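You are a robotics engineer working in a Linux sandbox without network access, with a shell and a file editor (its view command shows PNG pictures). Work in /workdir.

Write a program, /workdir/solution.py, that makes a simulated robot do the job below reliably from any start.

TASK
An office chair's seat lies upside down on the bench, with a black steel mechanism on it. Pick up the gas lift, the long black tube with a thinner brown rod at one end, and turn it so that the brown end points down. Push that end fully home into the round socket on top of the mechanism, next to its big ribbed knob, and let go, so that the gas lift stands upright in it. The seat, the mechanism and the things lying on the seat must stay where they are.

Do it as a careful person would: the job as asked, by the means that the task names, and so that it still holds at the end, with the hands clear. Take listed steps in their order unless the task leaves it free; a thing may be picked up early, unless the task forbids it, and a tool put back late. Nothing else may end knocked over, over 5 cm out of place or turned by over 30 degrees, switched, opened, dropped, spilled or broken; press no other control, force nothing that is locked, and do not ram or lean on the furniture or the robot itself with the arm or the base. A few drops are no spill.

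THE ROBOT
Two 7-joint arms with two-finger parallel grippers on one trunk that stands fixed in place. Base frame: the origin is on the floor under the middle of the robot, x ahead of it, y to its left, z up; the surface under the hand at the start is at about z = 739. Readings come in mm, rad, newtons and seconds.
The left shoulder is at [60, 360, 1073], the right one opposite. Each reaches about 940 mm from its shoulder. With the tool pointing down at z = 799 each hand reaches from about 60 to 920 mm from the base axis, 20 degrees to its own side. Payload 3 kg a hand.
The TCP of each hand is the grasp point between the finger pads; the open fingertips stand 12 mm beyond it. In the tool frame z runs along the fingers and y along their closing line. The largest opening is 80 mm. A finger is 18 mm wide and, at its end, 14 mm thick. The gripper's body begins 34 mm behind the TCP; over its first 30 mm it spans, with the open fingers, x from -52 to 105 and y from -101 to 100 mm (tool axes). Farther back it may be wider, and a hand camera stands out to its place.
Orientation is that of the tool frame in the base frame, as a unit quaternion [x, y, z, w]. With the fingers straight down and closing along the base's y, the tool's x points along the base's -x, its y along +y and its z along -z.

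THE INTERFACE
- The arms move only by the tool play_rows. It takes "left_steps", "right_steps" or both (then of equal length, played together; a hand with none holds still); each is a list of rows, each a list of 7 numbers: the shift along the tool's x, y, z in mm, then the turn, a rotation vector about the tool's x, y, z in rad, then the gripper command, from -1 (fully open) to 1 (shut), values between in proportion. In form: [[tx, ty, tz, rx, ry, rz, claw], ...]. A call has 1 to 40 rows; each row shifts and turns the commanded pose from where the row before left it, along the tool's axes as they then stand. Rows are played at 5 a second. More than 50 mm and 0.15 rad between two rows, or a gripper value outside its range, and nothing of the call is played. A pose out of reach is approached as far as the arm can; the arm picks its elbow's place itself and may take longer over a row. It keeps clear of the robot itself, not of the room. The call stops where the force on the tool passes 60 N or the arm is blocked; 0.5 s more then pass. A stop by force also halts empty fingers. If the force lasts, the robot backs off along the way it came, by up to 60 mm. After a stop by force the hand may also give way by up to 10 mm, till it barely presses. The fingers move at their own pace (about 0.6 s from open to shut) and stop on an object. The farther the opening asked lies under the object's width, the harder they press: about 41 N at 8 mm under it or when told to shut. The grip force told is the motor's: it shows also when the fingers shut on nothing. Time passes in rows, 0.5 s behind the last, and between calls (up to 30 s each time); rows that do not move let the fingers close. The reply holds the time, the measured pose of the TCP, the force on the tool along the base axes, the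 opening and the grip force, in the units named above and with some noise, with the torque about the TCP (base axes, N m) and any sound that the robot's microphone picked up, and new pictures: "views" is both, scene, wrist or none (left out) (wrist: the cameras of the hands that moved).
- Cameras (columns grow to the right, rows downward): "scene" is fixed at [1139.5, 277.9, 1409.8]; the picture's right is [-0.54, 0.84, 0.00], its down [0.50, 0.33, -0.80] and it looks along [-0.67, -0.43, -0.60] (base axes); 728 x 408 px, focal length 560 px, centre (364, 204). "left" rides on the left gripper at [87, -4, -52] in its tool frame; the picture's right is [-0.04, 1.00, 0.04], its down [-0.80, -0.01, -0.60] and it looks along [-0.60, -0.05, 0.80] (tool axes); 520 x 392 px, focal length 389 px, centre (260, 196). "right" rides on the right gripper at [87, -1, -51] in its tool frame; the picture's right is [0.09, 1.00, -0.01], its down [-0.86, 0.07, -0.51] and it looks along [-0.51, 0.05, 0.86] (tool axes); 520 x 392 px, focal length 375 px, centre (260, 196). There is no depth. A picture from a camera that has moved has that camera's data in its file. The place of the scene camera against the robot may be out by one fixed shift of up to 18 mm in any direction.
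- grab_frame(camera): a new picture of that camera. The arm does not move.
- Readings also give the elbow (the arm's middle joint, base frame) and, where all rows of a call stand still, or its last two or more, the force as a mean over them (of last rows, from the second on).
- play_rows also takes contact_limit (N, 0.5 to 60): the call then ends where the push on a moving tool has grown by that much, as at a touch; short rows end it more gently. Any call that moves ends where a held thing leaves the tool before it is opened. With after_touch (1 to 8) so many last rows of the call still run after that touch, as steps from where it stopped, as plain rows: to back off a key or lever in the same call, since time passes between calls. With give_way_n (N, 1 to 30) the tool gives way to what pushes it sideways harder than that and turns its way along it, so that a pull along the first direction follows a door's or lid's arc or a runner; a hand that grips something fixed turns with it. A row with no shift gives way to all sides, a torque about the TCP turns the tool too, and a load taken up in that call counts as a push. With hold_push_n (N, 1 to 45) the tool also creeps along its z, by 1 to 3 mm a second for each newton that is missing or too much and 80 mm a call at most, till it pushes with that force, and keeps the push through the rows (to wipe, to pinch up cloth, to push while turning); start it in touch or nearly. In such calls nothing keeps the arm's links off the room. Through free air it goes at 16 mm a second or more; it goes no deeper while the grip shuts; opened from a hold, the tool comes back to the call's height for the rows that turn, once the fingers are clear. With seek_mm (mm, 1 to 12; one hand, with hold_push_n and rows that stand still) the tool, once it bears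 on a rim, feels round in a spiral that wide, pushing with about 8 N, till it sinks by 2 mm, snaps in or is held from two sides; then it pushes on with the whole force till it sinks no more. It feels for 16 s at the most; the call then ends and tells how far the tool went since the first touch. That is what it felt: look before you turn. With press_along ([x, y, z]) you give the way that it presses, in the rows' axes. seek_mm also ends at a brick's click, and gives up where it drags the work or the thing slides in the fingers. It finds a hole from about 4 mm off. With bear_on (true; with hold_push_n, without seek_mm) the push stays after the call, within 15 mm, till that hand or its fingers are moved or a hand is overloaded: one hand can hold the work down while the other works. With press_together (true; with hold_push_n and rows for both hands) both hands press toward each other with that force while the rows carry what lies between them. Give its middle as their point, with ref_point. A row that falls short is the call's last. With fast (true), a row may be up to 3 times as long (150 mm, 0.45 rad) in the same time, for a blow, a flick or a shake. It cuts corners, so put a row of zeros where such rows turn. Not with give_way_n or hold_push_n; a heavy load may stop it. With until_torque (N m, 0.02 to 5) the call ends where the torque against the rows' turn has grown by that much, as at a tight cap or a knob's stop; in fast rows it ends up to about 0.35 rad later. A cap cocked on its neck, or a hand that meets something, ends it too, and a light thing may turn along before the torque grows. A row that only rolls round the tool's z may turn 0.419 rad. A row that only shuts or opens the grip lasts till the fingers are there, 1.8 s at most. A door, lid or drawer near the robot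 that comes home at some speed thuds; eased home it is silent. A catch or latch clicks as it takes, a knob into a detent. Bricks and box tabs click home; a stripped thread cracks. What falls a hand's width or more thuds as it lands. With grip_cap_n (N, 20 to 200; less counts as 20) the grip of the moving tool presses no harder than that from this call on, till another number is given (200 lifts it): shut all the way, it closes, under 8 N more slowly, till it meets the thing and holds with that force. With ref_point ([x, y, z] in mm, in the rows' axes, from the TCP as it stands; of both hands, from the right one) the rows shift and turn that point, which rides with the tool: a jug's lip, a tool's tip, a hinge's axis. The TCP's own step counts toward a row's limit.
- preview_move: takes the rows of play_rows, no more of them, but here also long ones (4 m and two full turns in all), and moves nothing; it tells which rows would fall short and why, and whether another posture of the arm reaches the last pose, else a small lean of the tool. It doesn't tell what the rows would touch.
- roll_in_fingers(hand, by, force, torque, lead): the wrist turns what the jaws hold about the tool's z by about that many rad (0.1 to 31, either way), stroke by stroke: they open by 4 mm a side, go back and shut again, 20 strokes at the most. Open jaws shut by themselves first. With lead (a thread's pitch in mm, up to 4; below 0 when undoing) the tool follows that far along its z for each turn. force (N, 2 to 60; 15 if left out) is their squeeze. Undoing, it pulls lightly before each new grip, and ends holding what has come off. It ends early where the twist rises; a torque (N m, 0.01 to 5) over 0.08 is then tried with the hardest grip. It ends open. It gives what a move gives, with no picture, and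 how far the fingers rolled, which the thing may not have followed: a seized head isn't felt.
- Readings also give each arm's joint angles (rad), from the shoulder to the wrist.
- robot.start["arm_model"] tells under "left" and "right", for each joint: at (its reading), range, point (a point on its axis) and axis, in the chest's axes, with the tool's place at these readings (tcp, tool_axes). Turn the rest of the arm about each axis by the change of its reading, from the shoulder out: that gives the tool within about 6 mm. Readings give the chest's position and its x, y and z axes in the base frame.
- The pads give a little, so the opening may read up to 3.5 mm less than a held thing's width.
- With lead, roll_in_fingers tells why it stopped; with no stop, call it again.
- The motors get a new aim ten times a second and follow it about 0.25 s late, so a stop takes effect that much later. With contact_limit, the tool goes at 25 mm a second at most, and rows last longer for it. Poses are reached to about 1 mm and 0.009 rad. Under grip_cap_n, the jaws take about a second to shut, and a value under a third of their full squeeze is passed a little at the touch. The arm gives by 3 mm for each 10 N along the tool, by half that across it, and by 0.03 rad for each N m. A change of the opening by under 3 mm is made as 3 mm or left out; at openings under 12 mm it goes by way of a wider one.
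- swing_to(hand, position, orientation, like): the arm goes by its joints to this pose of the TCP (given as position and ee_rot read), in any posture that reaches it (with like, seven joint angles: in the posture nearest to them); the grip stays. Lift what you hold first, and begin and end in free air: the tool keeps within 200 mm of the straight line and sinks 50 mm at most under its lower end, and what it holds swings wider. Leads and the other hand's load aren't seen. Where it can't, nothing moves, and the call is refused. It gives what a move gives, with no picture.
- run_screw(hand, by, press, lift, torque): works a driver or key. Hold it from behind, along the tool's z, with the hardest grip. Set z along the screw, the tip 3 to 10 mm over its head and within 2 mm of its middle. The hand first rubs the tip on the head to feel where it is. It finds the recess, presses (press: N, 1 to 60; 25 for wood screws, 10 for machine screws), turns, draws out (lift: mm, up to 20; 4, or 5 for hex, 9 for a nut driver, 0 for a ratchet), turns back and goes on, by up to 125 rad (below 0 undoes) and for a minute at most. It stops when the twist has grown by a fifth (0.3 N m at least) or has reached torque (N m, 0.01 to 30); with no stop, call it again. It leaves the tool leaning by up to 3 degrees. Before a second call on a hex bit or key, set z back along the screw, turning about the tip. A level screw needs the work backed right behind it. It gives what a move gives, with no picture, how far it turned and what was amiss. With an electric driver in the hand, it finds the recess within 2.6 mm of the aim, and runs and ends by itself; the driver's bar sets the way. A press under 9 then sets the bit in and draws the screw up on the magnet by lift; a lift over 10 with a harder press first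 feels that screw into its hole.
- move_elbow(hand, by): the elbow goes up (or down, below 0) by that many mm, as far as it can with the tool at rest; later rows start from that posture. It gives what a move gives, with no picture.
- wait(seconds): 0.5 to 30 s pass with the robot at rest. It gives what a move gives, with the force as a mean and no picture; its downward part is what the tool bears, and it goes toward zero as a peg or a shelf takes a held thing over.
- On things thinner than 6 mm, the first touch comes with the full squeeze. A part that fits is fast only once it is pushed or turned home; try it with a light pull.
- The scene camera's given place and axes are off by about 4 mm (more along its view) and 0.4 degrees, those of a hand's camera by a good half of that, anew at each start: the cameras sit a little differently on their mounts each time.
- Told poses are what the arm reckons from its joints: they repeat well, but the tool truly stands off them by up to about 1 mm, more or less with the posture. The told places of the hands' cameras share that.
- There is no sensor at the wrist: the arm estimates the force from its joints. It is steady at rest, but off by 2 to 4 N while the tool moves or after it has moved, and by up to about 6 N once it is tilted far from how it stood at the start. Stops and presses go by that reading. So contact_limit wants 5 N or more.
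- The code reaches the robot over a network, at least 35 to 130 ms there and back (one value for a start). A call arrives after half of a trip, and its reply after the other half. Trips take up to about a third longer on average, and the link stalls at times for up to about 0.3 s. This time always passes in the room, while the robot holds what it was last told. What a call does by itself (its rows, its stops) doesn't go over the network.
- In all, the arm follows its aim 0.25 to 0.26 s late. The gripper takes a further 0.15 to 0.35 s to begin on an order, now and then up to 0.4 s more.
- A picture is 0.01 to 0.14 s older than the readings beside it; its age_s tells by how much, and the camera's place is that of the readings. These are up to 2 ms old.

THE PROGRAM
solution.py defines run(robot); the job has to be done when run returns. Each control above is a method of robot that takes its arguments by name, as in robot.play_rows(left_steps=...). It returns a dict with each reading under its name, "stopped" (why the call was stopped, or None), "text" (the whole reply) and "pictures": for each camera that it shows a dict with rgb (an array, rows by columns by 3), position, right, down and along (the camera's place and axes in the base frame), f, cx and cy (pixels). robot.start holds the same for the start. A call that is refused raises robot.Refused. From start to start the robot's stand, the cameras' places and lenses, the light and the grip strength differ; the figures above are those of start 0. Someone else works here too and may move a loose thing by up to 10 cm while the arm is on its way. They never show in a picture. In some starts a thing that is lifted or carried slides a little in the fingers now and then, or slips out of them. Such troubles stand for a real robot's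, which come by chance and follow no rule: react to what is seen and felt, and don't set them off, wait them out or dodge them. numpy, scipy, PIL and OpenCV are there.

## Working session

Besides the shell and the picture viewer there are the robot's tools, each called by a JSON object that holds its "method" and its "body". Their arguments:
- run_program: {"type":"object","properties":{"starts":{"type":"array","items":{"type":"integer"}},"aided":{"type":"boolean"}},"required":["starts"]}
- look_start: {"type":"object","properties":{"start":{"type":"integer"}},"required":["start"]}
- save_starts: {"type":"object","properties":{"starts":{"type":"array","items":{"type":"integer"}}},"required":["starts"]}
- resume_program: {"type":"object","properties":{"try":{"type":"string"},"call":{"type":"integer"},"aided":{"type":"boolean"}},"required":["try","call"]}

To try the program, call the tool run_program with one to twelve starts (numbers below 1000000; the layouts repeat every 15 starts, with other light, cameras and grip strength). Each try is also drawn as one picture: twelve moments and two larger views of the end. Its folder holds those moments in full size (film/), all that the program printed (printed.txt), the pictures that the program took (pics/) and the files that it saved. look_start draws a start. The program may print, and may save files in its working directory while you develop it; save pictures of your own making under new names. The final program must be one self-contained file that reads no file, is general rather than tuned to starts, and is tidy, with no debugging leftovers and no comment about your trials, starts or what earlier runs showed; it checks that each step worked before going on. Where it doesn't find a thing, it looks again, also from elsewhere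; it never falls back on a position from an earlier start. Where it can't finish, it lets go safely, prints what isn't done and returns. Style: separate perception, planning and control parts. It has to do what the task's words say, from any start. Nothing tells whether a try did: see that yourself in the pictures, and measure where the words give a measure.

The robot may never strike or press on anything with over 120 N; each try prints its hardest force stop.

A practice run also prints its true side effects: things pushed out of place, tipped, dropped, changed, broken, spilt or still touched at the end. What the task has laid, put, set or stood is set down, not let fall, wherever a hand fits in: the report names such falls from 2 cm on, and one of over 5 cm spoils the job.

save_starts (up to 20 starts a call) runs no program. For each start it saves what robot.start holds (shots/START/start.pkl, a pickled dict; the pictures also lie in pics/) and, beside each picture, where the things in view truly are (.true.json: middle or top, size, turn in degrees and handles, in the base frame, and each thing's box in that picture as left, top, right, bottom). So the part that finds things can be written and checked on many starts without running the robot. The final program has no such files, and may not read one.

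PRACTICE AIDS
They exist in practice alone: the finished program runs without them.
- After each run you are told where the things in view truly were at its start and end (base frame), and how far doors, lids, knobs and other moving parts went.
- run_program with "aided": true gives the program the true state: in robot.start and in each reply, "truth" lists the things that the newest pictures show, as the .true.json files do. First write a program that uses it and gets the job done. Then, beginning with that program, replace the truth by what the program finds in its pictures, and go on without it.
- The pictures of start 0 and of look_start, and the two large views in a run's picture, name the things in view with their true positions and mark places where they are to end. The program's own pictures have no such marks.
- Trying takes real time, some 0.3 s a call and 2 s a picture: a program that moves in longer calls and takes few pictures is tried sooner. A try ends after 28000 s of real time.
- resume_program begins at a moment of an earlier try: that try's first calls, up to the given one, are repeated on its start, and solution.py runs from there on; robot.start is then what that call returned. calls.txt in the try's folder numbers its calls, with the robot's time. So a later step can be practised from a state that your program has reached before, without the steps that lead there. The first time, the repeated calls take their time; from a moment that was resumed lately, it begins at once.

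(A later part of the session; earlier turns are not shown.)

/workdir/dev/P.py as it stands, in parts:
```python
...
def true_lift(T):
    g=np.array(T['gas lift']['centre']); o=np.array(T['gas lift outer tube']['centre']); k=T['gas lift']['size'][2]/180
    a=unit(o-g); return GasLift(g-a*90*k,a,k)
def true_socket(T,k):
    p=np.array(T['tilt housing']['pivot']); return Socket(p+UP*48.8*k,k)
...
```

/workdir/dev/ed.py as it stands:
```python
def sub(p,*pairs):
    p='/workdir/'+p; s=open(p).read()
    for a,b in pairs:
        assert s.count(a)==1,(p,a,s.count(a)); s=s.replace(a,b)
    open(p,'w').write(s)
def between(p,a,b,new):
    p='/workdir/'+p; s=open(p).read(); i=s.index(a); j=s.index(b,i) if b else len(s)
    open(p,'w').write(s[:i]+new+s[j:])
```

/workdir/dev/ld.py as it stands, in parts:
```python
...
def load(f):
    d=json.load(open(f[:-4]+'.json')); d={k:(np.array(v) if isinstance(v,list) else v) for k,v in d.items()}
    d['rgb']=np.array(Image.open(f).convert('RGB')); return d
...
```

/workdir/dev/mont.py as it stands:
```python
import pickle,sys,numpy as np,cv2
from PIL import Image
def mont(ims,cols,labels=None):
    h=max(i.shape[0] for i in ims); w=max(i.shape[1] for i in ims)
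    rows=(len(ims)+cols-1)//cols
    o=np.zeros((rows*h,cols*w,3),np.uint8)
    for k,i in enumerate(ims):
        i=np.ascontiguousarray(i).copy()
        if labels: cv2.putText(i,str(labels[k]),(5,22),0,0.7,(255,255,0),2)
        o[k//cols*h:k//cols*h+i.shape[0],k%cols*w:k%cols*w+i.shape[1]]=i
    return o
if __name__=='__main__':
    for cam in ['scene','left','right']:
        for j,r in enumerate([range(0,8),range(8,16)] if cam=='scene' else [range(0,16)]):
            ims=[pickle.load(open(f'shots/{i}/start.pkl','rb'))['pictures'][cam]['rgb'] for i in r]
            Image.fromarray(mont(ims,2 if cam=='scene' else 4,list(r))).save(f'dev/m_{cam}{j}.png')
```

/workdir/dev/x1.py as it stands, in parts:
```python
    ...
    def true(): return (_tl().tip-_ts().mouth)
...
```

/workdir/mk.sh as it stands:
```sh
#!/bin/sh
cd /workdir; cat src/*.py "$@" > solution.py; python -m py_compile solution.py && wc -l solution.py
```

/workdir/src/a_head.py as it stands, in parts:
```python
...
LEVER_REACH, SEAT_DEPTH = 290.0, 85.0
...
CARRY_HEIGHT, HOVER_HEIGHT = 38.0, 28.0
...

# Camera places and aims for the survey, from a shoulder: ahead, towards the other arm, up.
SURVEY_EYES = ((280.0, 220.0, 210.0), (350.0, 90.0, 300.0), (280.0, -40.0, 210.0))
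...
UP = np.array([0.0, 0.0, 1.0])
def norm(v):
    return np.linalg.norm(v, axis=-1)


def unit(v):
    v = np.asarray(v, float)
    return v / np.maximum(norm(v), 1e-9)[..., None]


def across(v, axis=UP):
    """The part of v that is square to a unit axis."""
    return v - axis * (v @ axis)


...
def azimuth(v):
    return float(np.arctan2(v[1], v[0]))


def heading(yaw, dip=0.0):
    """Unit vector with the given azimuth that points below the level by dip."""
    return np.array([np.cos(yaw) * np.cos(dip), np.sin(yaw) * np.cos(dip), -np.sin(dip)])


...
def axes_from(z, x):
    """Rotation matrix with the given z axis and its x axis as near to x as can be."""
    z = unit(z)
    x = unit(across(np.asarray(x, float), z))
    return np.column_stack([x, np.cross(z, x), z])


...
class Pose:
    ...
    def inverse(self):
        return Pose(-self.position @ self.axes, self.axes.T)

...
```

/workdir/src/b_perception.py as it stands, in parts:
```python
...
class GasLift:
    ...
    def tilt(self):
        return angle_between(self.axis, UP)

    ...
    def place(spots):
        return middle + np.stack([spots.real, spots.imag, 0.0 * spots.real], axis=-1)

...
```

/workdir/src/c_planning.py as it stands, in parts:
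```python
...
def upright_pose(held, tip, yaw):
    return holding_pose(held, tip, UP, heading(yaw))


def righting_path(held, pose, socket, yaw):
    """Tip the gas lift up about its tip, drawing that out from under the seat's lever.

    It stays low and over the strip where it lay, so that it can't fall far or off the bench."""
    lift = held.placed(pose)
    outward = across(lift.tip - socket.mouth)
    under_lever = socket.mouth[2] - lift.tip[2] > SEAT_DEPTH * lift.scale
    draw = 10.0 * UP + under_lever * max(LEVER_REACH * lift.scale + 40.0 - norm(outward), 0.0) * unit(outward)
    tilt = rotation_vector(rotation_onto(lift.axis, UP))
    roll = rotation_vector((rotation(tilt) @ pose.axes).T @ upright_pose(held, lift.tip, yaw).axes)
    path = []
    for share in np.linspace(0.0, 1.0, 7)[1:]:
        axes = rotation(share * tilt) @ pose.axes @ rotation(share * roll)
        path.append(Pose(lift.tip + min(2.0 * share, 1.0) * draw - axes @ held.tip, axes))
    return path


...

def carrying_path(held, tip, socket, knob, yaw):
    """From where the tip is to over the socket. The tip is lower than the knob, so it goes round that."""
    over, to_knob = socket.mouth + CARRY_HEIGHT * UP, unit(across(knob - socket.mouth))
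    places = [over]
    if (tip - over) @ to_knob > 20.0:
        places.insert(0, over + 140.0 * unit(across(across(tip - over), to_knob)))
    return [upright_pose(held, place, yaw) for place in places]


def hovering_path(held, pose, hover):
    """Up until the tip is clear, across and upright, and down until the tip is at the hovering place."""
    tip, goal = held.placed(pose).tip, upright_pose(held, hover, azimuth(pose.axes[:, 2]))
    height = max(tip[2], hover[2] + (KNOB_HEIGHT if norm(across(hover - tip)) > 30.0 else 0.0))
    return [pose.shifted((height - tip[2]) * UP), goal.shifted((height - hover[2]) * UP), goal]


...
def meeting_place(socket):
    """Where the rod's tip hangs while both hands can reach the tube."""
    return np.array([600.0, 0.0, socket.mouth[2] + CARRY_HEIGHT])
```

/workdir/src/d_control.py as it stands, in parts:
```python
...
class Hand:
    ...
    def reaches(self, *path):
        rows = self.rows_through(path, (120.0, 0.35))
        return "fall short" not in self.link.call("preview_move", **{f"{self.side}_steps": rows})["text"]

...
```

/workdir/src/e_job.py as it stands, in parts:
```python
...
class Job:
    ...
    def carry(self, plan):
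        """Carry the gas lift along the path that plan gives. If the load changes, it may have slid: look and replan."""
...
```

```bash
cd /workdir && cat src/d_control.py src/e_job.py
```

```text
# ======================================================================================================
# Control
# ======================================================================================================

class Link:
    """The robot, with its newest readings and all the sounds heard so far."""

    def __init__(self, robot):
        self.robot = robot
        self.readings = dict(robot.start)
        self.sounds = ""

    def call(self, control, **arguments):
        try:
            reply = getattr(self.robot, control)(**arguments)
        except self.robot.Refused as refusal:
            raise Trouble(f"the robot refused {control}: {refusal}") from refusal
        self.readings.update(reply)
        self.sounds += str(reply.get("heard") or "")
        return reply


class Hand:
    FAST, CARRY, SLOW, CREEP = (45.0, 0.14), (28.0, 0.1), (10.0, 0.04), (5.0, 0.03)    # mm and rad a row

    def __init__(self, link, side):
        self.link, self.side = link, side
        self.claw = -1.0
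        self.grip_opening = None    # the opening that frees the tube, while the fingers are at or around it
        start = link.readings
        shoulder = start["chest position"] + np.array(start["arm_model"][side]["point"][0]) @ start["chest axes"]
        self.build = Build(shoulder, -np.sign(shoulder[1]), self.pose.inverse() @ View(start["pictures"][side]).pose)
        self.easy_posture = self.reading("joint angles")

    def reading(self, name):
        return np.array(self.link.readings[f"{self.side}_{name}"], float)

    @property
    def pose(self):
        return Pose(self.reading("position"), Rotation.from_quat(self.reading("ee_rot")).as_matrix())

    @property
    def yaw(self):
        return azimuth(self.pose.axes[:, 2])

    def holds_tube(self):
        return self.claw > 0.0 and 1.6 * TUBE_RADIUS < self.reading("grip_width") < 2.4 * TUBE_RADIUS

    def look(self):
        return View(self.link.call("grab_frame", camera=self.side)["pictures"][self.side])

    def look_from(self, poses):
        views = []
        for pose in poses:
            self.travel(pose)
            views.append(self.look())
        return views

    def still_rows(self, count):
        return [[0.0] * 6 + [self.claw]] * count

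    def rows_through(self, path, pace):
        rows, start = [], self.pose
        for goal in path:
            shift, turn = goal.position - start.position, rotation_vector(start.axes.T @ goal.axes)
            count = int(max(norm(shift) / pace[0], norm(turn) / pace[1])) + 1
            rows += [np.r_[shift @ start.axes @ rotation(turn * i / count) / count, turn / count, self.claw].tolist()
                     for i in range(count)]
            start = goal
        return rows

    def reaches(self, *path):
        rows = self.rows_through(path, (120.0, 0.35))
        return "fall short" not in self.link.call("preview_move", **{f"{self.side}_steps": rows})["text"]

    def play(self, rows, **options):
        """Play rows and tell why they were stopped, or None."""
        held, stopped = self.holds_tube(), None
        for first in range(0, len(rows), 40):
            stopped = self.link.call("play_rows", **{f"{self.side}_steps": rows[first:first + 40]}, **options)["stopped"]
            if held and not self.holds_tube():
                raise Trouble("the gas lift slipped out of the fingers")
            if stopped:
                break
        return stopped

    def move(self, *path, pace=None):
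        pace = pace or (self.CARRY if self.holds_tube() else self.FAST)
        stopped = self.play(self.rows_through(path, pace) + self.still_rows(1))
        if stopped:
            raise Trouble(f"a free move was {stopped}")
        if norm(self.pose.position - path[-1].position) > 15.0:
            raise Trouble("the arm fell short of its goal")

    def shift(self, by):
        """Shift precisely. The tool is not turned, since its orientation is read too coarsely for a long load."""
        goal = self.pose.position + by
        for _ in range(3):
            self.move(self.pose.shifted(goal - self.pose.position), pace=self.SLOW)
            if norm(across(goal - self.pose.position)) < 0.3:
                break

    def swing(self, pose):
        self.link.call("swing_to", hand=self.side, position=pose.position.tolist(),
                       orientation=Rotation.from_matrix(pose.axes).as_quat().tolist(), like=self.easy_posture.tolist())

    def travel(self, pose, *onward):
        """Go to a pose in free air: straight if the joints allow that and the onward path, else by another posture."""
        if self.reaches(pose, *onward):
            self.move(pose)
        else:
            self.swing(pose)

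    def feel_to(self, *path, pace=CREEP):
        """Move slowly along a path, stopping at a touch. Tells whether there was one."""
        return bool(self.play(self.rows_through(path, pace), contact_limit=TOUCH_FORCE))

    def carry(self, *path):
        """Carry the load by feel. If it touches anything, stop and lift it off. Tells whether it arrived."""
        touched = self.feel_to(*path, pace=self.SLOW)
        if touched:
            self.move(self.pose.shifted(40.0 * UP), pace=self.SLOW)
        return not touched

    def drag(self, by):
        """Shift while the fingertips bear lightly on what they touch."""
        self.play(self.still_rows(3) + self.rows_through([self.pose.shifted(by)], self.CREEP), hold_push_n=TOUCH_FORCE)

    def push_down(self, force):
        self.play(self.still_rows(10), hold_push_n=force, press_along=(-UP @ self.pose.axes).tolist())

    def set_opening(self, opening):
        self.claw = float(1.0 - 2.0 * opening / FULL_OPENING)
        self.play(self.still_rows(3))

    def shut(self):
        self.set_opening(0.0)
        if not self.holds_tube():
            raise Trouble("the fingers did not get hold of the tube")

    def withdraw(self, distance):
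        """If the fingers are at the tube, open them and draw them straight back from it."""
        if self.grip_opening is not None:
            self.set_opening(self.grip_opening)
            self.move(self.pose.backed(60.0), pace=self.SLOW)
            self.grip_opening = None
            self.move(self.pose.backed(distance - 60.0))

    def rest(self):
        self.travel(self.build.rest_pose())
        if np.abs(self.reading("joint angles") - self.easy_posture).max() > 1.5:
            self.swing(self.build.rest_pose())



# ======================================================================================================
# The job
# ======================================================================================================

class Job:
    def __init__(self, robot):
        self.link = Link(robot)
        self.hands = [Hand(self.link, "right"), Hand(self.link, "left")]
        self.holder, self.watcher = self.hands
        self.socket, self.knob = None, None
        self.held = None            # the gas lift in the frame of the holder's tool
        self.origin = None          # the hand that picked it up, its grip, and how it was found
        self.watch_arc = None       # the watcher stands at its first pose

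    def held_lift(self):
        return self.held.placed(self.holder.pose)

    def held_station(self):
        return self.held.station(np.zeros(3))

    def snapped(self):
        return "snap" in self.link.sounds

    def rod_is_in(self):
        lift = self.held_lift()
        return self.snapped() or (self.socket.bears(lift) and self.socket.depth_of(lift) > 0.5)

    def step_back(self):
        """The hands may start close to a standing gas lift, so they first go straight towards the trunk."""
        for hand in self.hands:
            hand.move(hand.pose.shifted([min(hand.build.rest_pose().position[0] - hand.pose.position[0], 0.0), 0.0, 0.0]))

    def survey(self):
        """Find the socket and the gas lift, looking elsewhere until both are seen."""
        self.step_back()
        views = []
        for target, least_support in zip(SURVEY_TARGETS, (0.7, 0.7, 0.57)):
            for hand in self.hands:
                views += hand.look_from(hand.build.lookouts(hand.build.from_shoulder(target)))
            lift = find_gas_lift(views, least_support)
            if lift and self.socket and self.socket.bears(lift):
                return lift
            socket = lift and find_socket(views, lift.tip[2])
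            if socket:
                self.socket, self.knob = socket, find_knob(socket, views)
                return lift
        raise Trouble("the gas lift and the socket were not both found")

    def take(self, hand, lift, grip):
        """Close a hand on the tube, checking on the way in that the gas lift is still where it was seen."""
        hand.set_opening(grip.opening(lift))
        for distance in grip.stand_offs:
            hand.move(grip.pose(lift).backed(distance))
            lift = follow_gas_lift(lift, grip.station, hand.look())
            if lift is None:
                hand.move(hand.pose.backed(grip.stand_offs[0] - distance))
                raise Trouble("the gas lift is no longer where it was seen")
        hand.grip_opening = grip.opening(lift)
        hand.feel_to(grip.pose(lift))
        if norm(hand.pose.position - grip.pose(lift).position) > 7.0:
            raise NoRoom("the fingers met something on their way round the tube")
        hand.shut()
        self.held = between_pads(lift, hand.pose, hand.reading("grip_width"))

    def roll_clear(self, lift):
        """Roll a lying gas lift a little away from the seat, to make room for a finger."""
        hand = self.holder
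        on_top, stroke = rolling_stroke(lift, self.socket)
        hand.withdraw(80.0)
        hand.set_opening(0.0)
        hand.move(on_top.backed(60.0))
        if hand.feel_to(on_top.backed(-15.0)) and norm(hand.pose.position - on_top.position) < 15.0:
            hand.drag(stroke)
        hand.move(hand.pose.backed(200.0))
        hand.set_opening(FULL_OPENING)

    def choose_grip(self, lift):
        """Make the nearest hand that reaches the gas lift the holder, changing its arm's posture if need be."""
        pairs = sorted(permutations(self.hands), key=lambda pair: norm(pair[0].build.shoulder - lift.point(BAND)))
        for self.holder, self.watcher in pairs:
            self.watcher.rest()
            for turn_first, grip in product((False, True), grips_for(self.holder.build, lift, self.socket)):
                if turn_first:
                    with suppress(Trouble):
                        self.holder.swing(Pose(self.holder.build.rest_pose().position, grip.pose(lift).axes))
                if self.holder.reaches(grip.entry(lift), grip.pose(lift)):
                    return grip
        raise Trouble("no hand reaches the gas lift")

    def pick(self, lift):
        grip = self.choose_grip(lift)
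        self.holder.move(grip.entry(lift))
        try:
            self.take(self.holder, lift, grip)
        except NoRoom:
            if lift.tilt() > STANDING_TILT:
                self.roll_clear(lift)
            raise
        self.origin = self.holder, grip, self.held_lift()

    def check_hold(self):
        """Let the free hand see how the gas lift sits in the fingers now."""
        lift = self.held_lift()
        views = self.watcher.look_from(self.watcher.build.lookouts(lift.tip))
        self.watcher.rest()
        self.held = locate_held(lift, self.held_station(), views).placed(self.holder.pose.inverse())

    def raise_upright(self):
        """Hold the gas lift brown end down, its tip higher than the socket."""
        hand, height = self.holder, self.socket.mouth[2] + CARRY_HEIGHT
        for _ in range(5):
            lift = self.held_lift()
            if lift.tilt() < STANDING_TILT and lift.tip[2] > height - 12.0:
                return
            yaws = hand.build.level_yaws(lift.tip)
            paths = (lifting_path(self.held, hand.pose, self.socket, yaw) for yaw in yaws)
            path = next((path for path in paths if hand.reaches(*path)), None)
            if path:
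                hand.move(path[0], pace=Hand.SLOW)
                hand.move(*path[1:])
            else:
                hand.move(hand.pose.shifted(max(height - lift.tip[2], 0.0) * UP))
                hand.travel(upright_pose(self.held, hand.pose.at_height(height).position, yaws[0]))
            self.check_hold()
        raise Trouble("the gas lift keeps sliding down in the fingers")

    def carry(self, plan):
        """Carry the gas lift along the path that plan gives. If the load changes, it may have slid: look and replan."""
        for _ in range(5):
            if self.holder.carry(*plan()):
                return
            self.check_hold()
            self.raise_upright()
        raise Trouble("the gas lift keeps touching something on its way")

    def pass_over(self, station):
        """Hand the upright gas lift to the other hand, which takes it from the opposite side."""
        giver, taker = self.holder, self.watcher
        yaw = giver.build.inward * np.pi / 2.0
        self.carry(lambda: [upright_pose(self.held, meeting_place(self.socket), yaw)])
        lift, grip = self.held_lift(), side_grip(station, -yaw)
        aslant, opposite = (side_grip(PASSING_STATION, -share * yaw).pose(lift).backed(240.0) for share in (0.7, 1.0))
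        taker.travel(aslant, opposite, grip.pose(lift))
        self.take(taker, locate_held(lift, self.held_station(), taker.look_from([aslant, opposite])), grip)
        self.holder, self.watcher = taker, giver
        giver.withdraw(230.0)
        giver.rest()

    def insertion_yaw(self):
        build = self.holder.build
        return next((yaw for yaw in build.level_yaws(self.socket.mouth)
                     if self.holder.reaches(*insertion_path(build, self.held, self.socket, yaw))), None)

    def bring_to_socket(self):
        yaw = self.insertion_yaw()
        if yaw is None and self.holder is self.origin[0]:
            self.pass_over(PASSING_STATION)
            yaw = self.insertion_yaw()
        if yaw is None:
            raise Trouble("no hand reaches the socket")
        self.carry(lambda: carrying_path(self.held, self.held_lift().tip, self.socket, self.knob, yaw))

    def watch(self):
        """Views of the socket from both ends of the watcher's arc."""
        if self.watch_arc is None:
            build = self.watcher.build
            arcs = build.watch_arcs(self.socket, self.holder.yaw)
            self.watch_arc = next((arc for arc in arcs if self.watcher.reaches(*arc, build.beyond(arc[-1]))), None)
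            if self.watch_arc is None:
                raise Trouble("the free hand can't get a view of the socket")
            self.watcher.move(self.watch_arc[0])
        first = self.watcher.look()
        self.watcher.move(*self.watch_arc[1:])
        self.watch_arc.reverse()
        return [first, self.watcher.look()]

    def line_up(self, offset):
        """Hold the rod upright just over the socket's mouth."""
        for _ in range(8):
            self.socket, lift = locate_together(self.socket, self.held_lift(), self.held_station(), self.watch())
            self.held = lift.placed(self.holder.pose.inverse())
            hover = self.socket.mouth + np.r_[offset, HOVER_HEIGHT]
            if lift.tilt() > 0.015 or norm(hover - lift.tip) > 15.0:
                risen, *onward = hovering_path(self.held, self.holder.pose, hover)
                self.holder.move(risen, pace=Hand.SLOW)
                self.holder.carry(*onward)
                continue
            self.holder.shift(hover - lift.tip)
            if norm(across(hover - lift.tip)) < 3.0:
                return
        raise Trouble("the rod could not be lined up with the socket")

    def lower_into_socket(self):
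        """Lower the rod by feel. If it lands on the rim, lift it, look again and aim a little differently."""
        for offset in AIM_OFFSETS:
            self.line_up(offset)
            hover = self.holder.pose
            self.holder.feel_to(hover.shifted(-(HOVER_HEIGHT + SOCKET_DEPTH * self.held.scale + 4.0) * UP))
            if self.rod_is_in():
                return
            self.holder.move(self.holder.pose.at_height(hover.position[2]), pace=Hand.SLOW)
        raise Trouble("the rod keeps landing on the socket's rim")

    def settle(self, sway):
        """Held stiffly the rod catches just short of the bottom. Free to lean, it finds the middle and sinks."""
        self.holder.set_opening(FULL_OPENING)
        if sway:
            pose = self.holder.pose
            self.holder.move(*(pose.shifted(by * pose.axes[:, 1]) for by in (sway, -sway, 0.0)), pace=Hand.CREEP)
        self.link.call("wait", seconds=1.0)
        self.holder.shut()

    def push_home(self):
        for sway in (0.0, 12.0, 20.0):
            if not self.snapped():
                self.settle(sway)
            for force in PUSH_FORCES:
                self.holder.push_down(force)
                if self.snapped():
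                    break
            self.holder.push_down(TOUCH_FORCE)
            if self.snapped():
                return
        raise Trouble("the rod is in the socket but has not snapped home")

    def let_go(self):
        """Release the gas lift and see that it stands in the socket by itself."""
        lift = self.held_lift()
        self.holder.grip_opening = FULL_OPENING
        self.holder.withdraw(150.0)
        lift = check_gas_lift(lift, self.watch())
        if lift is None or not self.socket.bears(lift):
            raise Trouble("the gas lift is not seen standing in the socket")

    def carry_on(self):
        """Do what is left of the job."""
        if not self.holder.holds_tube():
            lift = self.survey()
            if self.snapped() and self.socket.bears(lift):
                return
            self.pick(lift)
        if not self.rod_is_in():
            self.raise_upright()
            self.bring_to_socket()
            self.lower_into_socket()
        self.push_home()
        self.let_go()

    def clear_empty_hands(self):
        """Let things come to rest, and take each hand that holds nothing away from the work."""
        self.link.call("wait", seconds=1.0)
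        self.watch_arc = None
        for hand in (self.watcher, self.holder):
            if hand is self.watcher or not hand.holds_tube():
                hand.withdraw(230.0)
                hand.rest()

    def put_back(self):
        """Set the gas lift down as it was found, with the hand that took it from there."""
        picker, grip, lift = self.origin
        self.raise_upright()
        if self.holder is not picker:
            self.pass_over(grip.station)
        pose = holding_pose(self.held, lift.tip, lift.axis, grip.way)
        *lower, high = lifting_path(self.held, pose, self.socket, picker.build.level_yaws(lift.tip)[0])
        picker.move(high, *lower[::-1])
        picker.feel_to(pose.shifted(-10.0 * UP))
        picker.grip_opening = grip.opening(lift)

    def give_up(self):
        """Let go safely: in the socket if the rod is in it, else where the gas lift came from."""
        self.clear_empty_hands()
        if self.holder.holds_tube():
            if not self.rod_is_in():
                self.put_back()
            self.holder.withdraw(230.0)


def run(robot):
    job = Job(robot)
    for attempt in range(ATTEMPTS):
        try:
            if attempt:
                job.clear_empty_hands()
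            job.carry_on()
            print("Done: the gas lift stands in the socket, pushed home.")
            return
        except Trouble as trouble:
            print(f"Setback: {trouble}.")
    try:
        job.give_up()
    except Trouble as trouble:
        print(f"The gas lift could not be put back: {trouble}.")
    print("Not done: the gas lift is not home in the socket.")
```

```bash
cd /workdir && ls dev runs | head -100 && cat dev/wrap.py dev/slip2.py dev/T dev/P.py dev/ed.py
```

```text
dev:
P.py
S
T
base.py
col.py
e0.py
e1.py
e2.py
e3.py
e4.py
e5.py
e6.py
e7.py
e8.py
e9.py
ed.py
g1.py
g2.py
g3.py
g4.py
g5.py
g6.py
g7.py
geo.py
ld.py
m.png
m.py
m_left0.png
m_right0.png
m_scene0.png
m_scene1.png
mont.py
o.png
o1.png
old_perception.py
reach.py
s2.sh
show.py
slip.py
slip2.py
sock.py
sum.sh
t1.py
t2.py
t3.py
t4.py
t5.py
tr.py
v1.py
v2.py
v3.py
v4.py
v5.py
v6.py
wrap.py
x1.py

runs:
005_start0
005_start1
006_start0
007_start1
008_start0
009_start1
010_start10
010_start12
010_start26
010_start3
010_start4
010_start6
010_start7
010_start8
011_start0
011_start1
011_start4
012_start0
013_start0
013_start1
013_start10
013_start3
013_start4
014_start3
014_start4
015_start4
016_start0
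017_start4
018_start0
019_start0
020_start4
021_start0
021_start1
021_start2
021_start3
021_start4
021_start5
021_start6
021_start7
022_start6
023_start6


# ---- dev logging ----
import pickle as _pk, sys as _sys, traceback as _tb
np.set_printoptions(precision=2,suppress=True,linewidth=250)
_LOG=open('log.txt','w'); _REC=[]; _T={}; _PICS=[]
def _log(*a): print(*a,file=_LOG); _LOG.flush()
def _tl():
    g=np.array(_T['gas lift']['centre']); o=np.array(_T['gas lift outer tube']['centre']); k=_T['gas lift']['size'][2]/180
    a=unit(o-g); return GasLift(g-a*90*k,a,k)
def _ts():
    k=_T['gas lift']['size'][2]/180; return Socket(np.array(_T['tilt housing']['pivot'])+UP*48.8*k,k)
def _who(n=2):
    f=_sys._getframe(n); o=[]
    while f:
        if f.f_code.co_name in dir(Job) and f.f_code.co_name!='carry_on': o.append(f.f_code.co_name)
        f=f.f_back
    return '<'.join(o[:2])
_call=Link.call; _N=[0]
def _c(self,control,**a):
    r=_call(self,control,**a); _N[0]+=1
    for t in r.get('truth') or []: _T[t['name']]=t
    side='left' if 'left_steps' in a or a.get('hand')=='left' or a.get('camera')=='left' else 'right'
    g=lambda k:np.array(self.readings[side+'_'+k])
    if control=='preview_move':
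        if 'every row' not in r['text']: _log(_N[0],'  preview',_who(),r['text'][:230])
    elif control=='grab_frame': _log(_N[0],'  look',side,'#%d'%len(_PICS))
    else: _log(_N[0],'t',r.get('t'),_who(),control[:5],side[0],{k:v for k,v in a.items() if k in('hold_push_n','contact_limit')} or '',g('position'),'F',g('ft_force'),'w',g('grip_width'),'q',g('joint angles'),r.get('heard') or '',r['stopped'] or '', 'SHORT' if 'short' in r['text'] else '')
    return r
Link.call=_c
_vi=View.__init__
def _v(self,p):
    _vi(self,p); self.n=len(_PICS); _PICS.append((dict(p),dict(_T)))
View.__init__=_v
def _err(s):
    try:
        if isinstance(s,tuple): return ' | '.join(map(_err,s))
        if isinstance(s,GasLift):
            o=f'lift {s.tip} ax {s.axis*57.3} k {s.scale:.3f}'
            if _T: L=_tl(); o+=f' err tip {s.tip-L.tip} s260 {s.point(260)-L.point(260)} k {s.scale/L.scale:.3f}'
            return o
        if isinstance(s,Socket):
            o=f'sock {s.mouth} k {s.scale:.3f}'
            if _T: S=_ts(); o+=f' err {s.mouth-S.mouth} k {s.scale/S.scale:.3f}'
            return o
    except KeyError: pass
    return str(s)
def _plain(x):
    if isinstance(x,View): return ('view',x.n)
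    if isinstance(x,(list,tuple)): return [_plain(y) for y in x]
    if isinstance(x,GasLift): return ('lift',x.tip,x.axis,x.scale)
    if isinstance(x,Socket): return ('socket',x.mouth,x.scale)
    return x
def _spy(name):
    f=globals()[name]
    def g(*a,**k):
        _REC.append([name,_plain(a),None]); r=f(*a,**k); _REC[-1][2]=_plain(r); _log('    >>',name,_err(r)); return r
    globals()[name]=g
for _n in('find_gas_lift','find_socket','follow_gas_lift','locate_together','locate_held','check_gas_lift'): _spy(_n)
_ti=Trouble.__init__
def _t(self,*a): _ti(self,*a); _log('!! TROUBLE',*a)
Trouble.__init__=_t
_run=run
def run(robot):
    if len(robot.start['pictures'])<3:
        robot.start['pictures']={s:robot.grab_frame(camera=s)['pictures'][s] for s in('left','right')}
    for t in robot.start.get('truth') or []: _T[t['name']]=t
    try: _run(robot)
    except Trouble: pass
    except Exception: print(_tb.format_exc()[-700:])
    finally: _pk.dump((_PICS,_REC),open('rec.pkl','wb'))

# dev: loosen the fingers for a moment while the tip is over the lever's paddle
_play=Hand.play; _once=[1]
def _p(self,rows,**o):
    if _once and 'contact_limit' in o and len(rows)>25 and self.holds_tube():
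        _once.pop(); rows=[list(r) for r in rows]
        for r in rows[7:8]: r[6]=1-2*(float(self.reading('grip_width'))+5)/80
    return _play(self,rows,**o)
Hand.play=_p
#!/bin/sh
/workdir/dev/S $1 "${2:-find_gas|locate_held|TROUBLE|swing|thud|snap|STOP|stopped|SHORT|raise_upright play}" 260 | sed -e 's/stopped in row \([0-9]*\).*left the tool.*/LEFT \1/' -e 's/stopped in row \([0-9]*\).*/STOP \1/' -e 's/_gas_lift//' -e "s/{'contact_limit': 8.0}/C/" -e "s/'hold_push_n': //" -e 's/ t [0-9.]*//' | grep -v "check_hold<.* w " | cut -c1-${3:-140}
import sys,glob; sys.path.insert(0,'dev')
DEBUG=False
exec(compile(open('src/a_head.py').read(),'src/a_head.py','exec')); exec(compile(open('src/b_perception.py').read(),'src/b_perception.py','exec'))
import pickle,time
from ld import load
from mont import mont
from PIL import Image
np.set_printoptions(precision=2,suppress=True,linewidth=220)
def true_lift(T):
    g=np.array(T['gas lift']['centre']); o=np.array(T['gas lift outer tube']['centre']); k=T['gas lift']['size'][2]/180
    a=unit(o-g); return GasLift(g-a*90*k,a,k)
def true_socket(T,k):
    p=np.array(T['tilt housing']['pivot']); return Socket(p+UP*48.8*k,k)
def outline(s,v):
    t=np.linspace(0,2*np.pi,24,endpoint=False)
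    if hasattr(s,'mouth'): return s.mouth+np.c_[np.cos(t),np.sin(t),0*t]*SOCKET_RADIUS*s.scale
    e=across(v.eye-s.tip,s.axis); near=unit(e); side=np.cross(s.axis,near); st=np.arange(0,381,10.); r=s.radius(st); w=r/np.sqrt(1-(r/max(norm(e),40))**2)
    t=np.linspace(-1.2,1.2,7)
    return np.vstack([s.point(st)+np.outer(w,side),s.point(st)-np.outer(w,side)]+[s.point(x)+s.radius(x)*(np.outer(np.cos(t),near)+np.outer(np.sin(t),side)) for x in (0,BAND,LENGTH)])
def draw(pic,*shapes,z=1):
    v=View(pic); im=cv2.resize((255*(pic['rgb']/255.)**0.7).astype(np.uint8),None,fx=z,fy=z,interpolation=cv2.INTER_CUBIC)
    for s,c in zip(shapes,[(255,0,0),(0,255,0),(0,255,255),(255,255,0)]):
        if s is None: continue
        o=outline(s,v)
        for u in v.project(o[v.shows(o)]): cv2.circle(im,tuple(np.round((u+.5)*z-.5).astype(int)),1,c,-1)
    return im
def rec(d):
    pics,R=pickle.load(open(d+'/rec.pkl','rb'))
    def un(x):
        if isinstance(x,tuple):
            if x[0]=='view':
                v=View(pics[x[1]][0]); v.n=x[1]; v.pic=pics[x[1]][0]; T=v.T=pics[x[1]][1]
                try: v.L=true_lift(T); v.S=true_socket(T,v.L.scale)
                except KeyError: v.L=v.S=None
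                return v
            return {'lift':GasLift,'socket':Socket}[x[0]](*x[1:])
        if isinstance(x,list): return [un(y) for y in x]
        return x
    return [(n,un(a),un(r)) for n,a,r in R]
def save(ims,cols,nm=None): Image.fromarray(mont(ims,cols,nm)).save('dev/o.png')
def surveys():
    for f in sorted(glob.glob('runs/010_*/survey.pkl')):
        D=pickle.load(open(f,'rb')); T={t['name']:t for t in D[0][1]}; L=true_lift(T); S=true_socket(T,L.scale)
        yield f[5:-11],[View(p[c]) for p,_ in D[1:] for c in('right','left')],L,S
def sub(p,*pairs):
    p='/workdir/'+p; s=open(p).read()
    for a,b in pairs:
        assert s.count(a)==1,(p,a,s.count(a)); s=s.replace(a,b)
    open(p,'w').write(s)
def between(p,a,b,new):
    p='/workdir/'+p; s=open(p).read(); i=s.index(a); j=s.index(b,i) if b else len(s)
    open(p,'w').write(s[:i]+new+s[j:])
```

```bash
cd /workdir && ls runs | tail -30 && ls runs/034_start*/ | head -30 && cat dev/S && python - <<'E'
import json
for s in range(15):
    T={t['name']:t for t in json.load(open(f'shots/{s}/pics/000_scene.true.json'))} if True else None
    g=T.get('gas lift'); h=T.get('tilt housing')
    print(s, g and (g['centre'],g.get('turn')), h and h.get('pivot'), h and h.get('turn'))
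E
```

```text
031_start0
031_start12
031_start2
031_start9
032_start100
032_start101
032_start102
032_start103
032_start104
032_start105
032_start106
032_start107
033_start100
033_start101
033_start107
033_start108
033_start109
033_start110
033_start111
033_start112
034_start100
034_start101
034_start111
034_start112
034_start117
034_start118
035_start104
035_start110
035_start117
035_start118
runs/034_start100/:
calls.txt
film
film.png
log.txt
pics
printed.txt
rec.pkl
solution.py

runs/034_start101/:
calls.txt
film
film.png
log.txt
pics
printed.txt
rec.pkl
solution.py

runs/034_start111/:
calls.txt
film
film.png
log.txt
pics
printed.txt
rec.pkl
solution.py

#!/bin/sh
grep -E "$2" /workdir/runs/$1/log.txt | sed -e 's/ q \[[^]]*\]//' -e 's/  */ /g' -e 's/play_ //' | cut -c1-${3:-200}Traceback (most recent call last):
  File "<stdin>", line 3, in <module>
TypeError: string indices must be integers, not 'str'
```

View /workdir/dev/o.png

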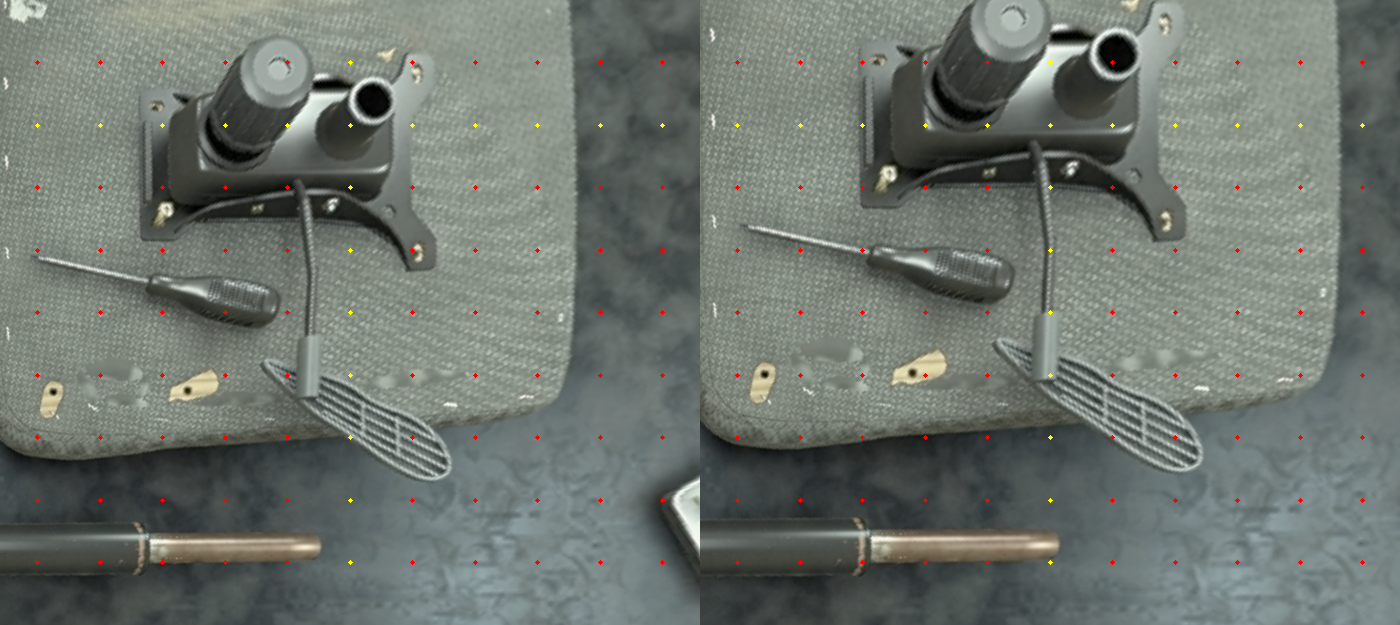

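```bash
cd /workdir && cat dev/ld.py dev/g4.py && python - <<'E'
import json
d=json.load(open('shots/0/pics/000_scene.true.json')); print(json.dumps(d)[:2500])
E
```

```text
import json,numpy as np,glob
from PIL import Image
def load(f):
    d=json.load(open(f[:-4]+'.json')); d={k:(np.array(v) if isinstance(v,list) else v) for k,v in d.items()}
    d['rgb']=np.array(Image.open(f).convert('RGB')); return d
def proj(p,P):
    d=np.asarray(P,float)-p['position']; z=d@p['along']
    return np.stack([p['cx']+p['f']*(d@p['right'])/z,p['cy']+p['f']*(d@p['down'])/z],-1)-0.5
import sys,os; sys.path.insert(0,'dev')
from P import *
cv2.setNumThreads(1)
from multiprocessing import Pool
def one(d):
    try: R=rec(d); r=[r for r in R if r[0]=='find_socket'][0]
    except Exception: return ''
    views,low=r[1]; S=find_socket(views,low); L=[x for x in R if x[0]=='find_gas_lift' and x[2] is not None][0][2]
    ks=np.array(S.knob_sightings(views))-S.mouth; k=find_knob(S,views)-S.mouth
    radii = KNOB_RADIUS * S.scale * np.linspace(0.9, 1.1, 5); reach = KNOB_DISTANCE * S.scale * np.array([0.85, 1.15])
    sup=np.array([best_ring(v, S.mouth + UP * KNOB_RIM * S.scale, radii, reach, 1.4, False)[2] for v in views])
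    T=views[-1].S; return f"{(S.mouth-T.mouth).round(1) if T else (S.mouth-r[2].mouth).round(1)} " f'{d[9:]} k {S.scale:.2f} {S.scale/(T or L).scale:.2f} {k[:2].round()} spread {norm(ks-k).max():.0f} {np.sort(sup)[::-1][:4]}'
if __name__=='__main__':
    seen={}
    for f in sorted(glob.glob('runs/0[23]*/rec.pkl')): seen[f.split('/')[1][4:]]=f[:-8]
    with Pool(2) as p:
        for o in p.imap(one,sorted(seen.values())):
            if o: print(o)
{"time_s": 0.0, "things": [{"name": "tilt housing", "centre": [739.0, 71.0, 852.0], "moves": "turns", "axis": [0.12, 0.99, 0.0], "pivot": [783.0, 66.0, 847.0], "now": -0.0, "shut_open": [0.0, 10.0], "box": [324, 315, 464, 408]}, {"name": "gas lift outer tube", "centre": [777.0, -290.0, 1028.0], "moves": "slides", "axis": [0.0, 0.0, -1.0], "now": -0.0, "shut_open": [0.0, 106.0], "box": [97, 67, 183, 244]}, {"name": "tilt tension knob", "centre": [693.0, 76.0, 908.0], "handles": [[693.0, 76.0, 912.0]], "moves": "turns", "axis": [0.0, 0.0, -1.0], "pivot": [693.0, 76.0, 912.0], "now": 0.0, "shut_open": [0.0, 720.0], "box": [397, 273, 453, 335]}, {"name": "seat height lever", "centre": [755.0, -154.0, 867.0], "handles": [[787.0, -198.0, 865.0]], "moves": "turns", "axis": [0.99, -0.12, 0.0], "pivot": [744.0, 38.0, 852.0], "now": -0.0, "shut_open": [0.0, 9.0], "box": [165, 258, 372, 343]}, {"name": "gas lift", "centre": [777.0, -290.0, 835.0], "size": [30.0, 29.0, 191.0], "yaw": -98.0, "tilt": 0, "foot_top_z": [739.0, 930.0], "box": [155, 238, 196, 323]}, {"name": "machine screw", "centre": [634.0, 29.0, 830.0], "size": [15.0, 14.0, 30.0], "yaw": -97.0, "tilt": 0, "foot_top_z": [815.0, 845.0]}, {"name": "long cross-head screwdriver", "centre": [616.0, -30.0, 832.0], "size": [34.0, 34.0, 228.0], "yaw": -21.0, "tilt": 88, "foot_top_z":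 [811.0, 853.0], "box": [311, 248, 440, 319]}, {"name": "machine screw", "centre": [744.0, 160.0, 824.0], "size": [15.0, 14.0, 30.0], "yaw": 73.0, "tilt": 81, "foot_top_z": [812.0, 836.0], "box": [459, 397, 470, 408]}, {"name": "oil can", "centre": [551.0, -596.0, 838.0], "size": [197.0, 83.0, 197.0], "yaw": 106.0, "tilt": 0, "foot_top_z": [739.0, 936.0], "handles": [[525.0, -503.0, 803.0]], "box": [99, 96, 206, 200]}, {"name": "chair tilt mechanism", "centre": [760.0, 68.0, 840.0], "size": [203.0, 274.0, 42.0], "yaw": -97.0, "tilt": 0, "foot_top_z": [819.0, 861.0], "box": [256, 304, 493, 408]}, {"name": "chair seat", "centre": [754.0, 68.0, 785.0], "size": [529.0, 565.0, 92.0], "yaw": -97.0, "tilt": 0, "foot_top_z": [739.0, 831.0], "box": [121, 212, 663, 408]}, {"name": "sponge", "centre": [730.0, -544.0, 757.0], "corners": [[758.0, -594.0, 770.0], [765.0, -499.0, 770.0], [702.0, -494.0, 770.0], [694.0, -589.0, 770.0]], "top_z": 773.0, "box": [73, 211, 139, 263]}]}
```

```bash
cd /workdir && cat > dev/lay.py <<'E'
import sys,json,glob; sys.path.insert(0,'dev')
from P import *
def truth(s):
    T={}
    for f in glob.glob(f'shots/{s}/pics/*.true.json'):
        for t in json.load(open(f))['things']: T[t['name']]=t
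    return T
if __name__=='__main__':
  for s in sorted(range(45),key=lambda s:(s%15,s)):
    T=truth(s)
    try: L=true_lift(T); S=true_socket(T,L.scale)
    except KeyError: print(s,'missing'); continue
    k=L.scale; tk=unit(across(np.array(T['tilt tension knob']['centre'])-S.mouth)); F=Pose(S.mouth,axes_from(UP,tk)).inverse()
    f=lambda p:(F.place(p)/k).round()[:3].astype(int)
    print(s,'k%.2f'%k,S.mouth.round().astype(int),'knobaz',round(np.degrees(azimuth(tk))),'stand' if L.tilt()<.5 else 'lie','tip',f(L.tip),'lever',f(T['seat height lever']['handles'][0]) if 'seat height lever' in T else None,'sd',f(T['long cross-head screwdriver']['centre'])[:2] if 'long cross-head screwdriver' in T else None,'meet',f([600,0,0])[:2])
E
python dev/lay.py
```

```text
0 k1.06 [783  66 899] knobaz 174 stand tip [ -31  334 -150] lever [-31 247 -32] sd [146 107] meet [165  81]
15 k1.06 [783  66 899] knobaz 174 stand tip [ -31  334 -150] lever [-31 247 -32] sd [146 107] meet [165  81]
30 k1.06 [783  65 899] knobaz 173 stand tip [ -35  334 -150] lever [-33 247 -32] sd [145 108] meet [164  82]
1 k0.97 [783 202 821] knobaz 180 lie tip [ -32  312 -125] lever [-33 246 -31] sd [146 109] meet [189 209]
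16 k1.03 [754 202 879] knobaz 180 lie tip [ -30  333 -125] lever [-34 247 -31] sd [146 109] meet [149 195]
31 k0.97 [783 202 821] knobaz 180 lie tip [ -32  312 -125] lever [-33 246 -31] sd [146 109] meet [189 209]
2 k0.93 [797 145 800] knobaz 179 lie tip [ -27  336 -125] lever [-31 247 -32] sd [148 108] meet [209 158]
17 k0.93 [796 145 800] knobaz 179 lie tip [ -33  336 -125] lever [-35 247 -32] sd [145 110] meet [206 161]
32 missing
3 k1.07 [775  99 914] knobaz 174 stand tip [ -17  332 -150] lever [-33 247 -31] sd [147 108] meet [153 108]
18 k1.07 [775  99 914] knobaz 174 stand tip [ -17  332 -150] lever [-33 247 -31] sd [147 108] meet [153 108]
33 k1.07 [775  99 914] knobaz 174 stand tip [ -17  332 -150] lever [-33 247 -31] sd [147 108] meet [153 108]
4 k0.93 [855 194 780] knobaz -176 lie tip [ -36  330 -124] lever [-34 247 -30] sd [146 109] meet [290 188]
19 k0.93 [855 194 780] knobaz -175 lie tip [ -32  330 -124] lever [-31 247 -30] sd [147 108] meet [292 184]
34 k1.07 [796 189 901] knobaz -175 stand tip [ -31  337 -150] lever [-32 247 -31] sd [146 108] meet [198 160]
5 k1.07 [736  90 915] knobaz 173 stand tip [ -36  335 -150] lever [-34 247 -31] sd [146 108] meet [116  99]
20 k1.07 [736  90 915] knobaz 173 stand tip [ -36  335 -150] lever [-34 247 -31] sd [146 108] meet [116  99]
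35 k1.07 [736  90 915] knobaz 173 stand tip [ -36  335 -150] lever [-34 247 -31] sd [146 108] meet [116  99]
6 k1.07 [725 120 901] knobaz 177 stand tip [ -34  346 -149] lever [-34 246 -31] sd [145 108] meet [111 119]
21 k0.93 [779 118 793] knobaz 177 lie tip [ -31  340 -125] lever [-33 248 -32] sd [147 109] meet [185 136]
36 k1.07 [725 120 901] knobaz 177 stand tip [ -34  346 -149] lever [-34 246 -31] sd [145 108] meet [111 119]
7 k1.07 [717 189 913] knobaz -178 stand tip [ -31  329 -150] lever [-34 247 -32] sd [145 109] meet [115 173]
22 k1.07 [717 189 913] knobaz -178 stand tip [ -31  329 -150] lever [-34 247 -32] sd [145 109] meet [115 173]
37 k1.07 [717 189 913] knobaz -178 stand tip [ -31  329 -150] lever [-34 247 -32] sd [145 109] meet [115 173]
8 k1.07 [768  49 906] knobaz 176 stand tip [ -23  324 -150] lever [-31 247 -31] sd [146 108] meet [154  58]
23 k1.07 [768  49 906] knobaz 176 stand tip [ -23  324 -150] lever [-31 247 -31] sd [146 108] meet [154  58]
38 k1.07 [768  49 906] knobaz 176 stand tip [ -23  324 -150] lever [-31 247 -31] sd [146 108] meet [154  58]
9 k1.06 [730 133 911] knobaz 177 stand tip [ -15  338 -150] lever [-32 247 -32] sd [146 109] meet [115 132]
24 k1.06 [730 133 911] knobaz 177 stand tip [ -15  338 -150] lever [-32 247 -32] sd [146 109] meet [115 132]
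39 k1.06 [730 133 911] knobaz 177 stand tip [ -15  338 -150] lever [-32 247 -32] sd [146 109] meet [115 132]
10 k0.92 [873 116 774] knobaz 174 lie tip [ -37  320 -126] lever [-34 246 -31] sd [145 109] meet [282 155]
25 k0.92 [873 116 774] knobaz 174 lie tip [ -37  320 -126] lever [-34 246 -31] sd [145 109] meet [282 155]
40 k0.92 [874 116 774] knobaz 174 lie tip [ -35  320 -126] lever [-33 246 -31] sd [146 109] meet [283 155]
11 k1.07 [721 259 902] knobaz -174 stand tip [ -20  343 -150] lever [-32 247 -31] sd [146 108] meet [139 228]
26 k0.93 [781 265 780] knobaz -174 lie tip [ -22  325 -124] lever [-34 246 -30] sd [145 109] meet [223 265]
41 k0.93 [781 265 780] knobaz -174 lie tip [ -22  325 -124] lever [-34 246 -30] sd [145 109] meet [223 265]
12 k1.05 [740 197 882] knobaz -176 lie tip [ -28  334 -125] lever [-32 247 -31] sd [146 108] meet [146 178]
27 k1.05 [740 197 882] knobaz -176 lie tip [ -28  334 -125] lever [-32 247 -31] sd [146 108] meet [146 178]
42 k1.05 [740 197 882] knobaz -176 lie tip [ -28  334 -125] lever [-32 247 -31] sd [146 108] meet [146 178]
13 k0.96 [811  68 811] knobaz 177 lie tip [ -31  321 -124] lever [-32 246 -31] sd [146 108] meet [215  84]
28 k1.00 [793  69 847] knobaz 176 lie tip [ -31  329 -125] lever [-35 246 -32] sd [145 109] meet [188  82]
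43 k1.04 [776  70 882] knobaz 176 lie tip [ -30  335 -125] lever [-34 247 -31] sd [146 109] meet [164  79]
14 k1.07 [757  85 904] knobaz 177 stand tip [ -21  339 -150] lever [-32 247 -31] sd [146 107] meet [143  88]
29 k1.07 [757  85 904] knobaz 177 stand tip [ -21  339 -150] lever [-32 247 -31] sd [146 107] meet [143  88]
44 missing
```

```bash
cd /workdir && python - <<'E'
import sys; sys.path.insert(0,'dev')
from ed import *
between('src/c_planning.py','def carrying_path(','def hovering_path','''def carrying_paths(held, tip, socket, knob, yaw):
    """Ways from where the tip is to over the socket, best first.

    The tip is lower than the knob, so it has to go round that. It had better go round the lever too,
    because a load that came down on its paddle would tip the mechanism."""
    seat = Pose(socket.mouth + CARRY_HEIGHT * UP, axes_from(UP, knob - socket.mouth))
    to_knob, to_lever, _ = seat.inverse().place(tip) / held.scale
    detours = [[(0.0, np.copysign(KNOB_DETOUR, to_lever), 0.0)] if to_knob > 20.0 else []]
    if to_lever > LEVER_REACH and to_knob > -LEVER_DETOUR:
        detours.insert(0, [(-LEVER_DETOUR, LEVER_REACH + 30.0, 0.0)])
    return [[upright_pose(held, place, yaw) for place in seat.place(held.scale * np.array(detour + [(0.0, 0.0, 0.0)]))]
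            for detour in detours]


''')
sub('src/c_planning.py',('''    draw = 10.0 * UP + under_lever * max(LEVER_REACH * lift.scale + 40.0 - norm(outward), 0.0) * unit(outward)
''','''    wrist_over_seat = unit(outward) @ heading(yaw) > 0.5
    draw = (10.0 + wrist_over_seat * 60.0) * UP \\
        + under_lever * max(LEVER_REACH * lift.scale + 40.0 - norm(outward), 0.0) * unit(outward)
'''))
sub('src/a_head.py',('''# Camera places and aims''','''# How far from the socket the tip turns on its way round the knob, and on its way round the lever's end.
KNOB_DETOUR, LEVER_DETOUR = 140.0, 145.0

# Camera places and aims'''))
sub('src/e_job.py',('''        """Carry the gas lift along the path that plan gives. If the load changes, it may have slid: look and replan."""
        for _ in range(5):
            if self.holder.carry(*plan()):
                return
''','''        """Carry the gas lift along one of the paths that plan gives. If the load changes, look and replan."""
        for _ in range(5):
            *preferred, plain = plan()
            if self.holder.carry(*next((path for path in preferred if self.holder.reaches(*path)), plain)):
                return
'''),
('[upright_pose(self.held, meeting_place(self.socket), yaw)])','[[upright_pose(self.held, meeting_place(self.socket), yaw)]])'),
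('carrying_path(self.held','carrying_paths(self.held'))
E
./mk.sh dev/wrap.py
```

```text
1270 solution.py
```

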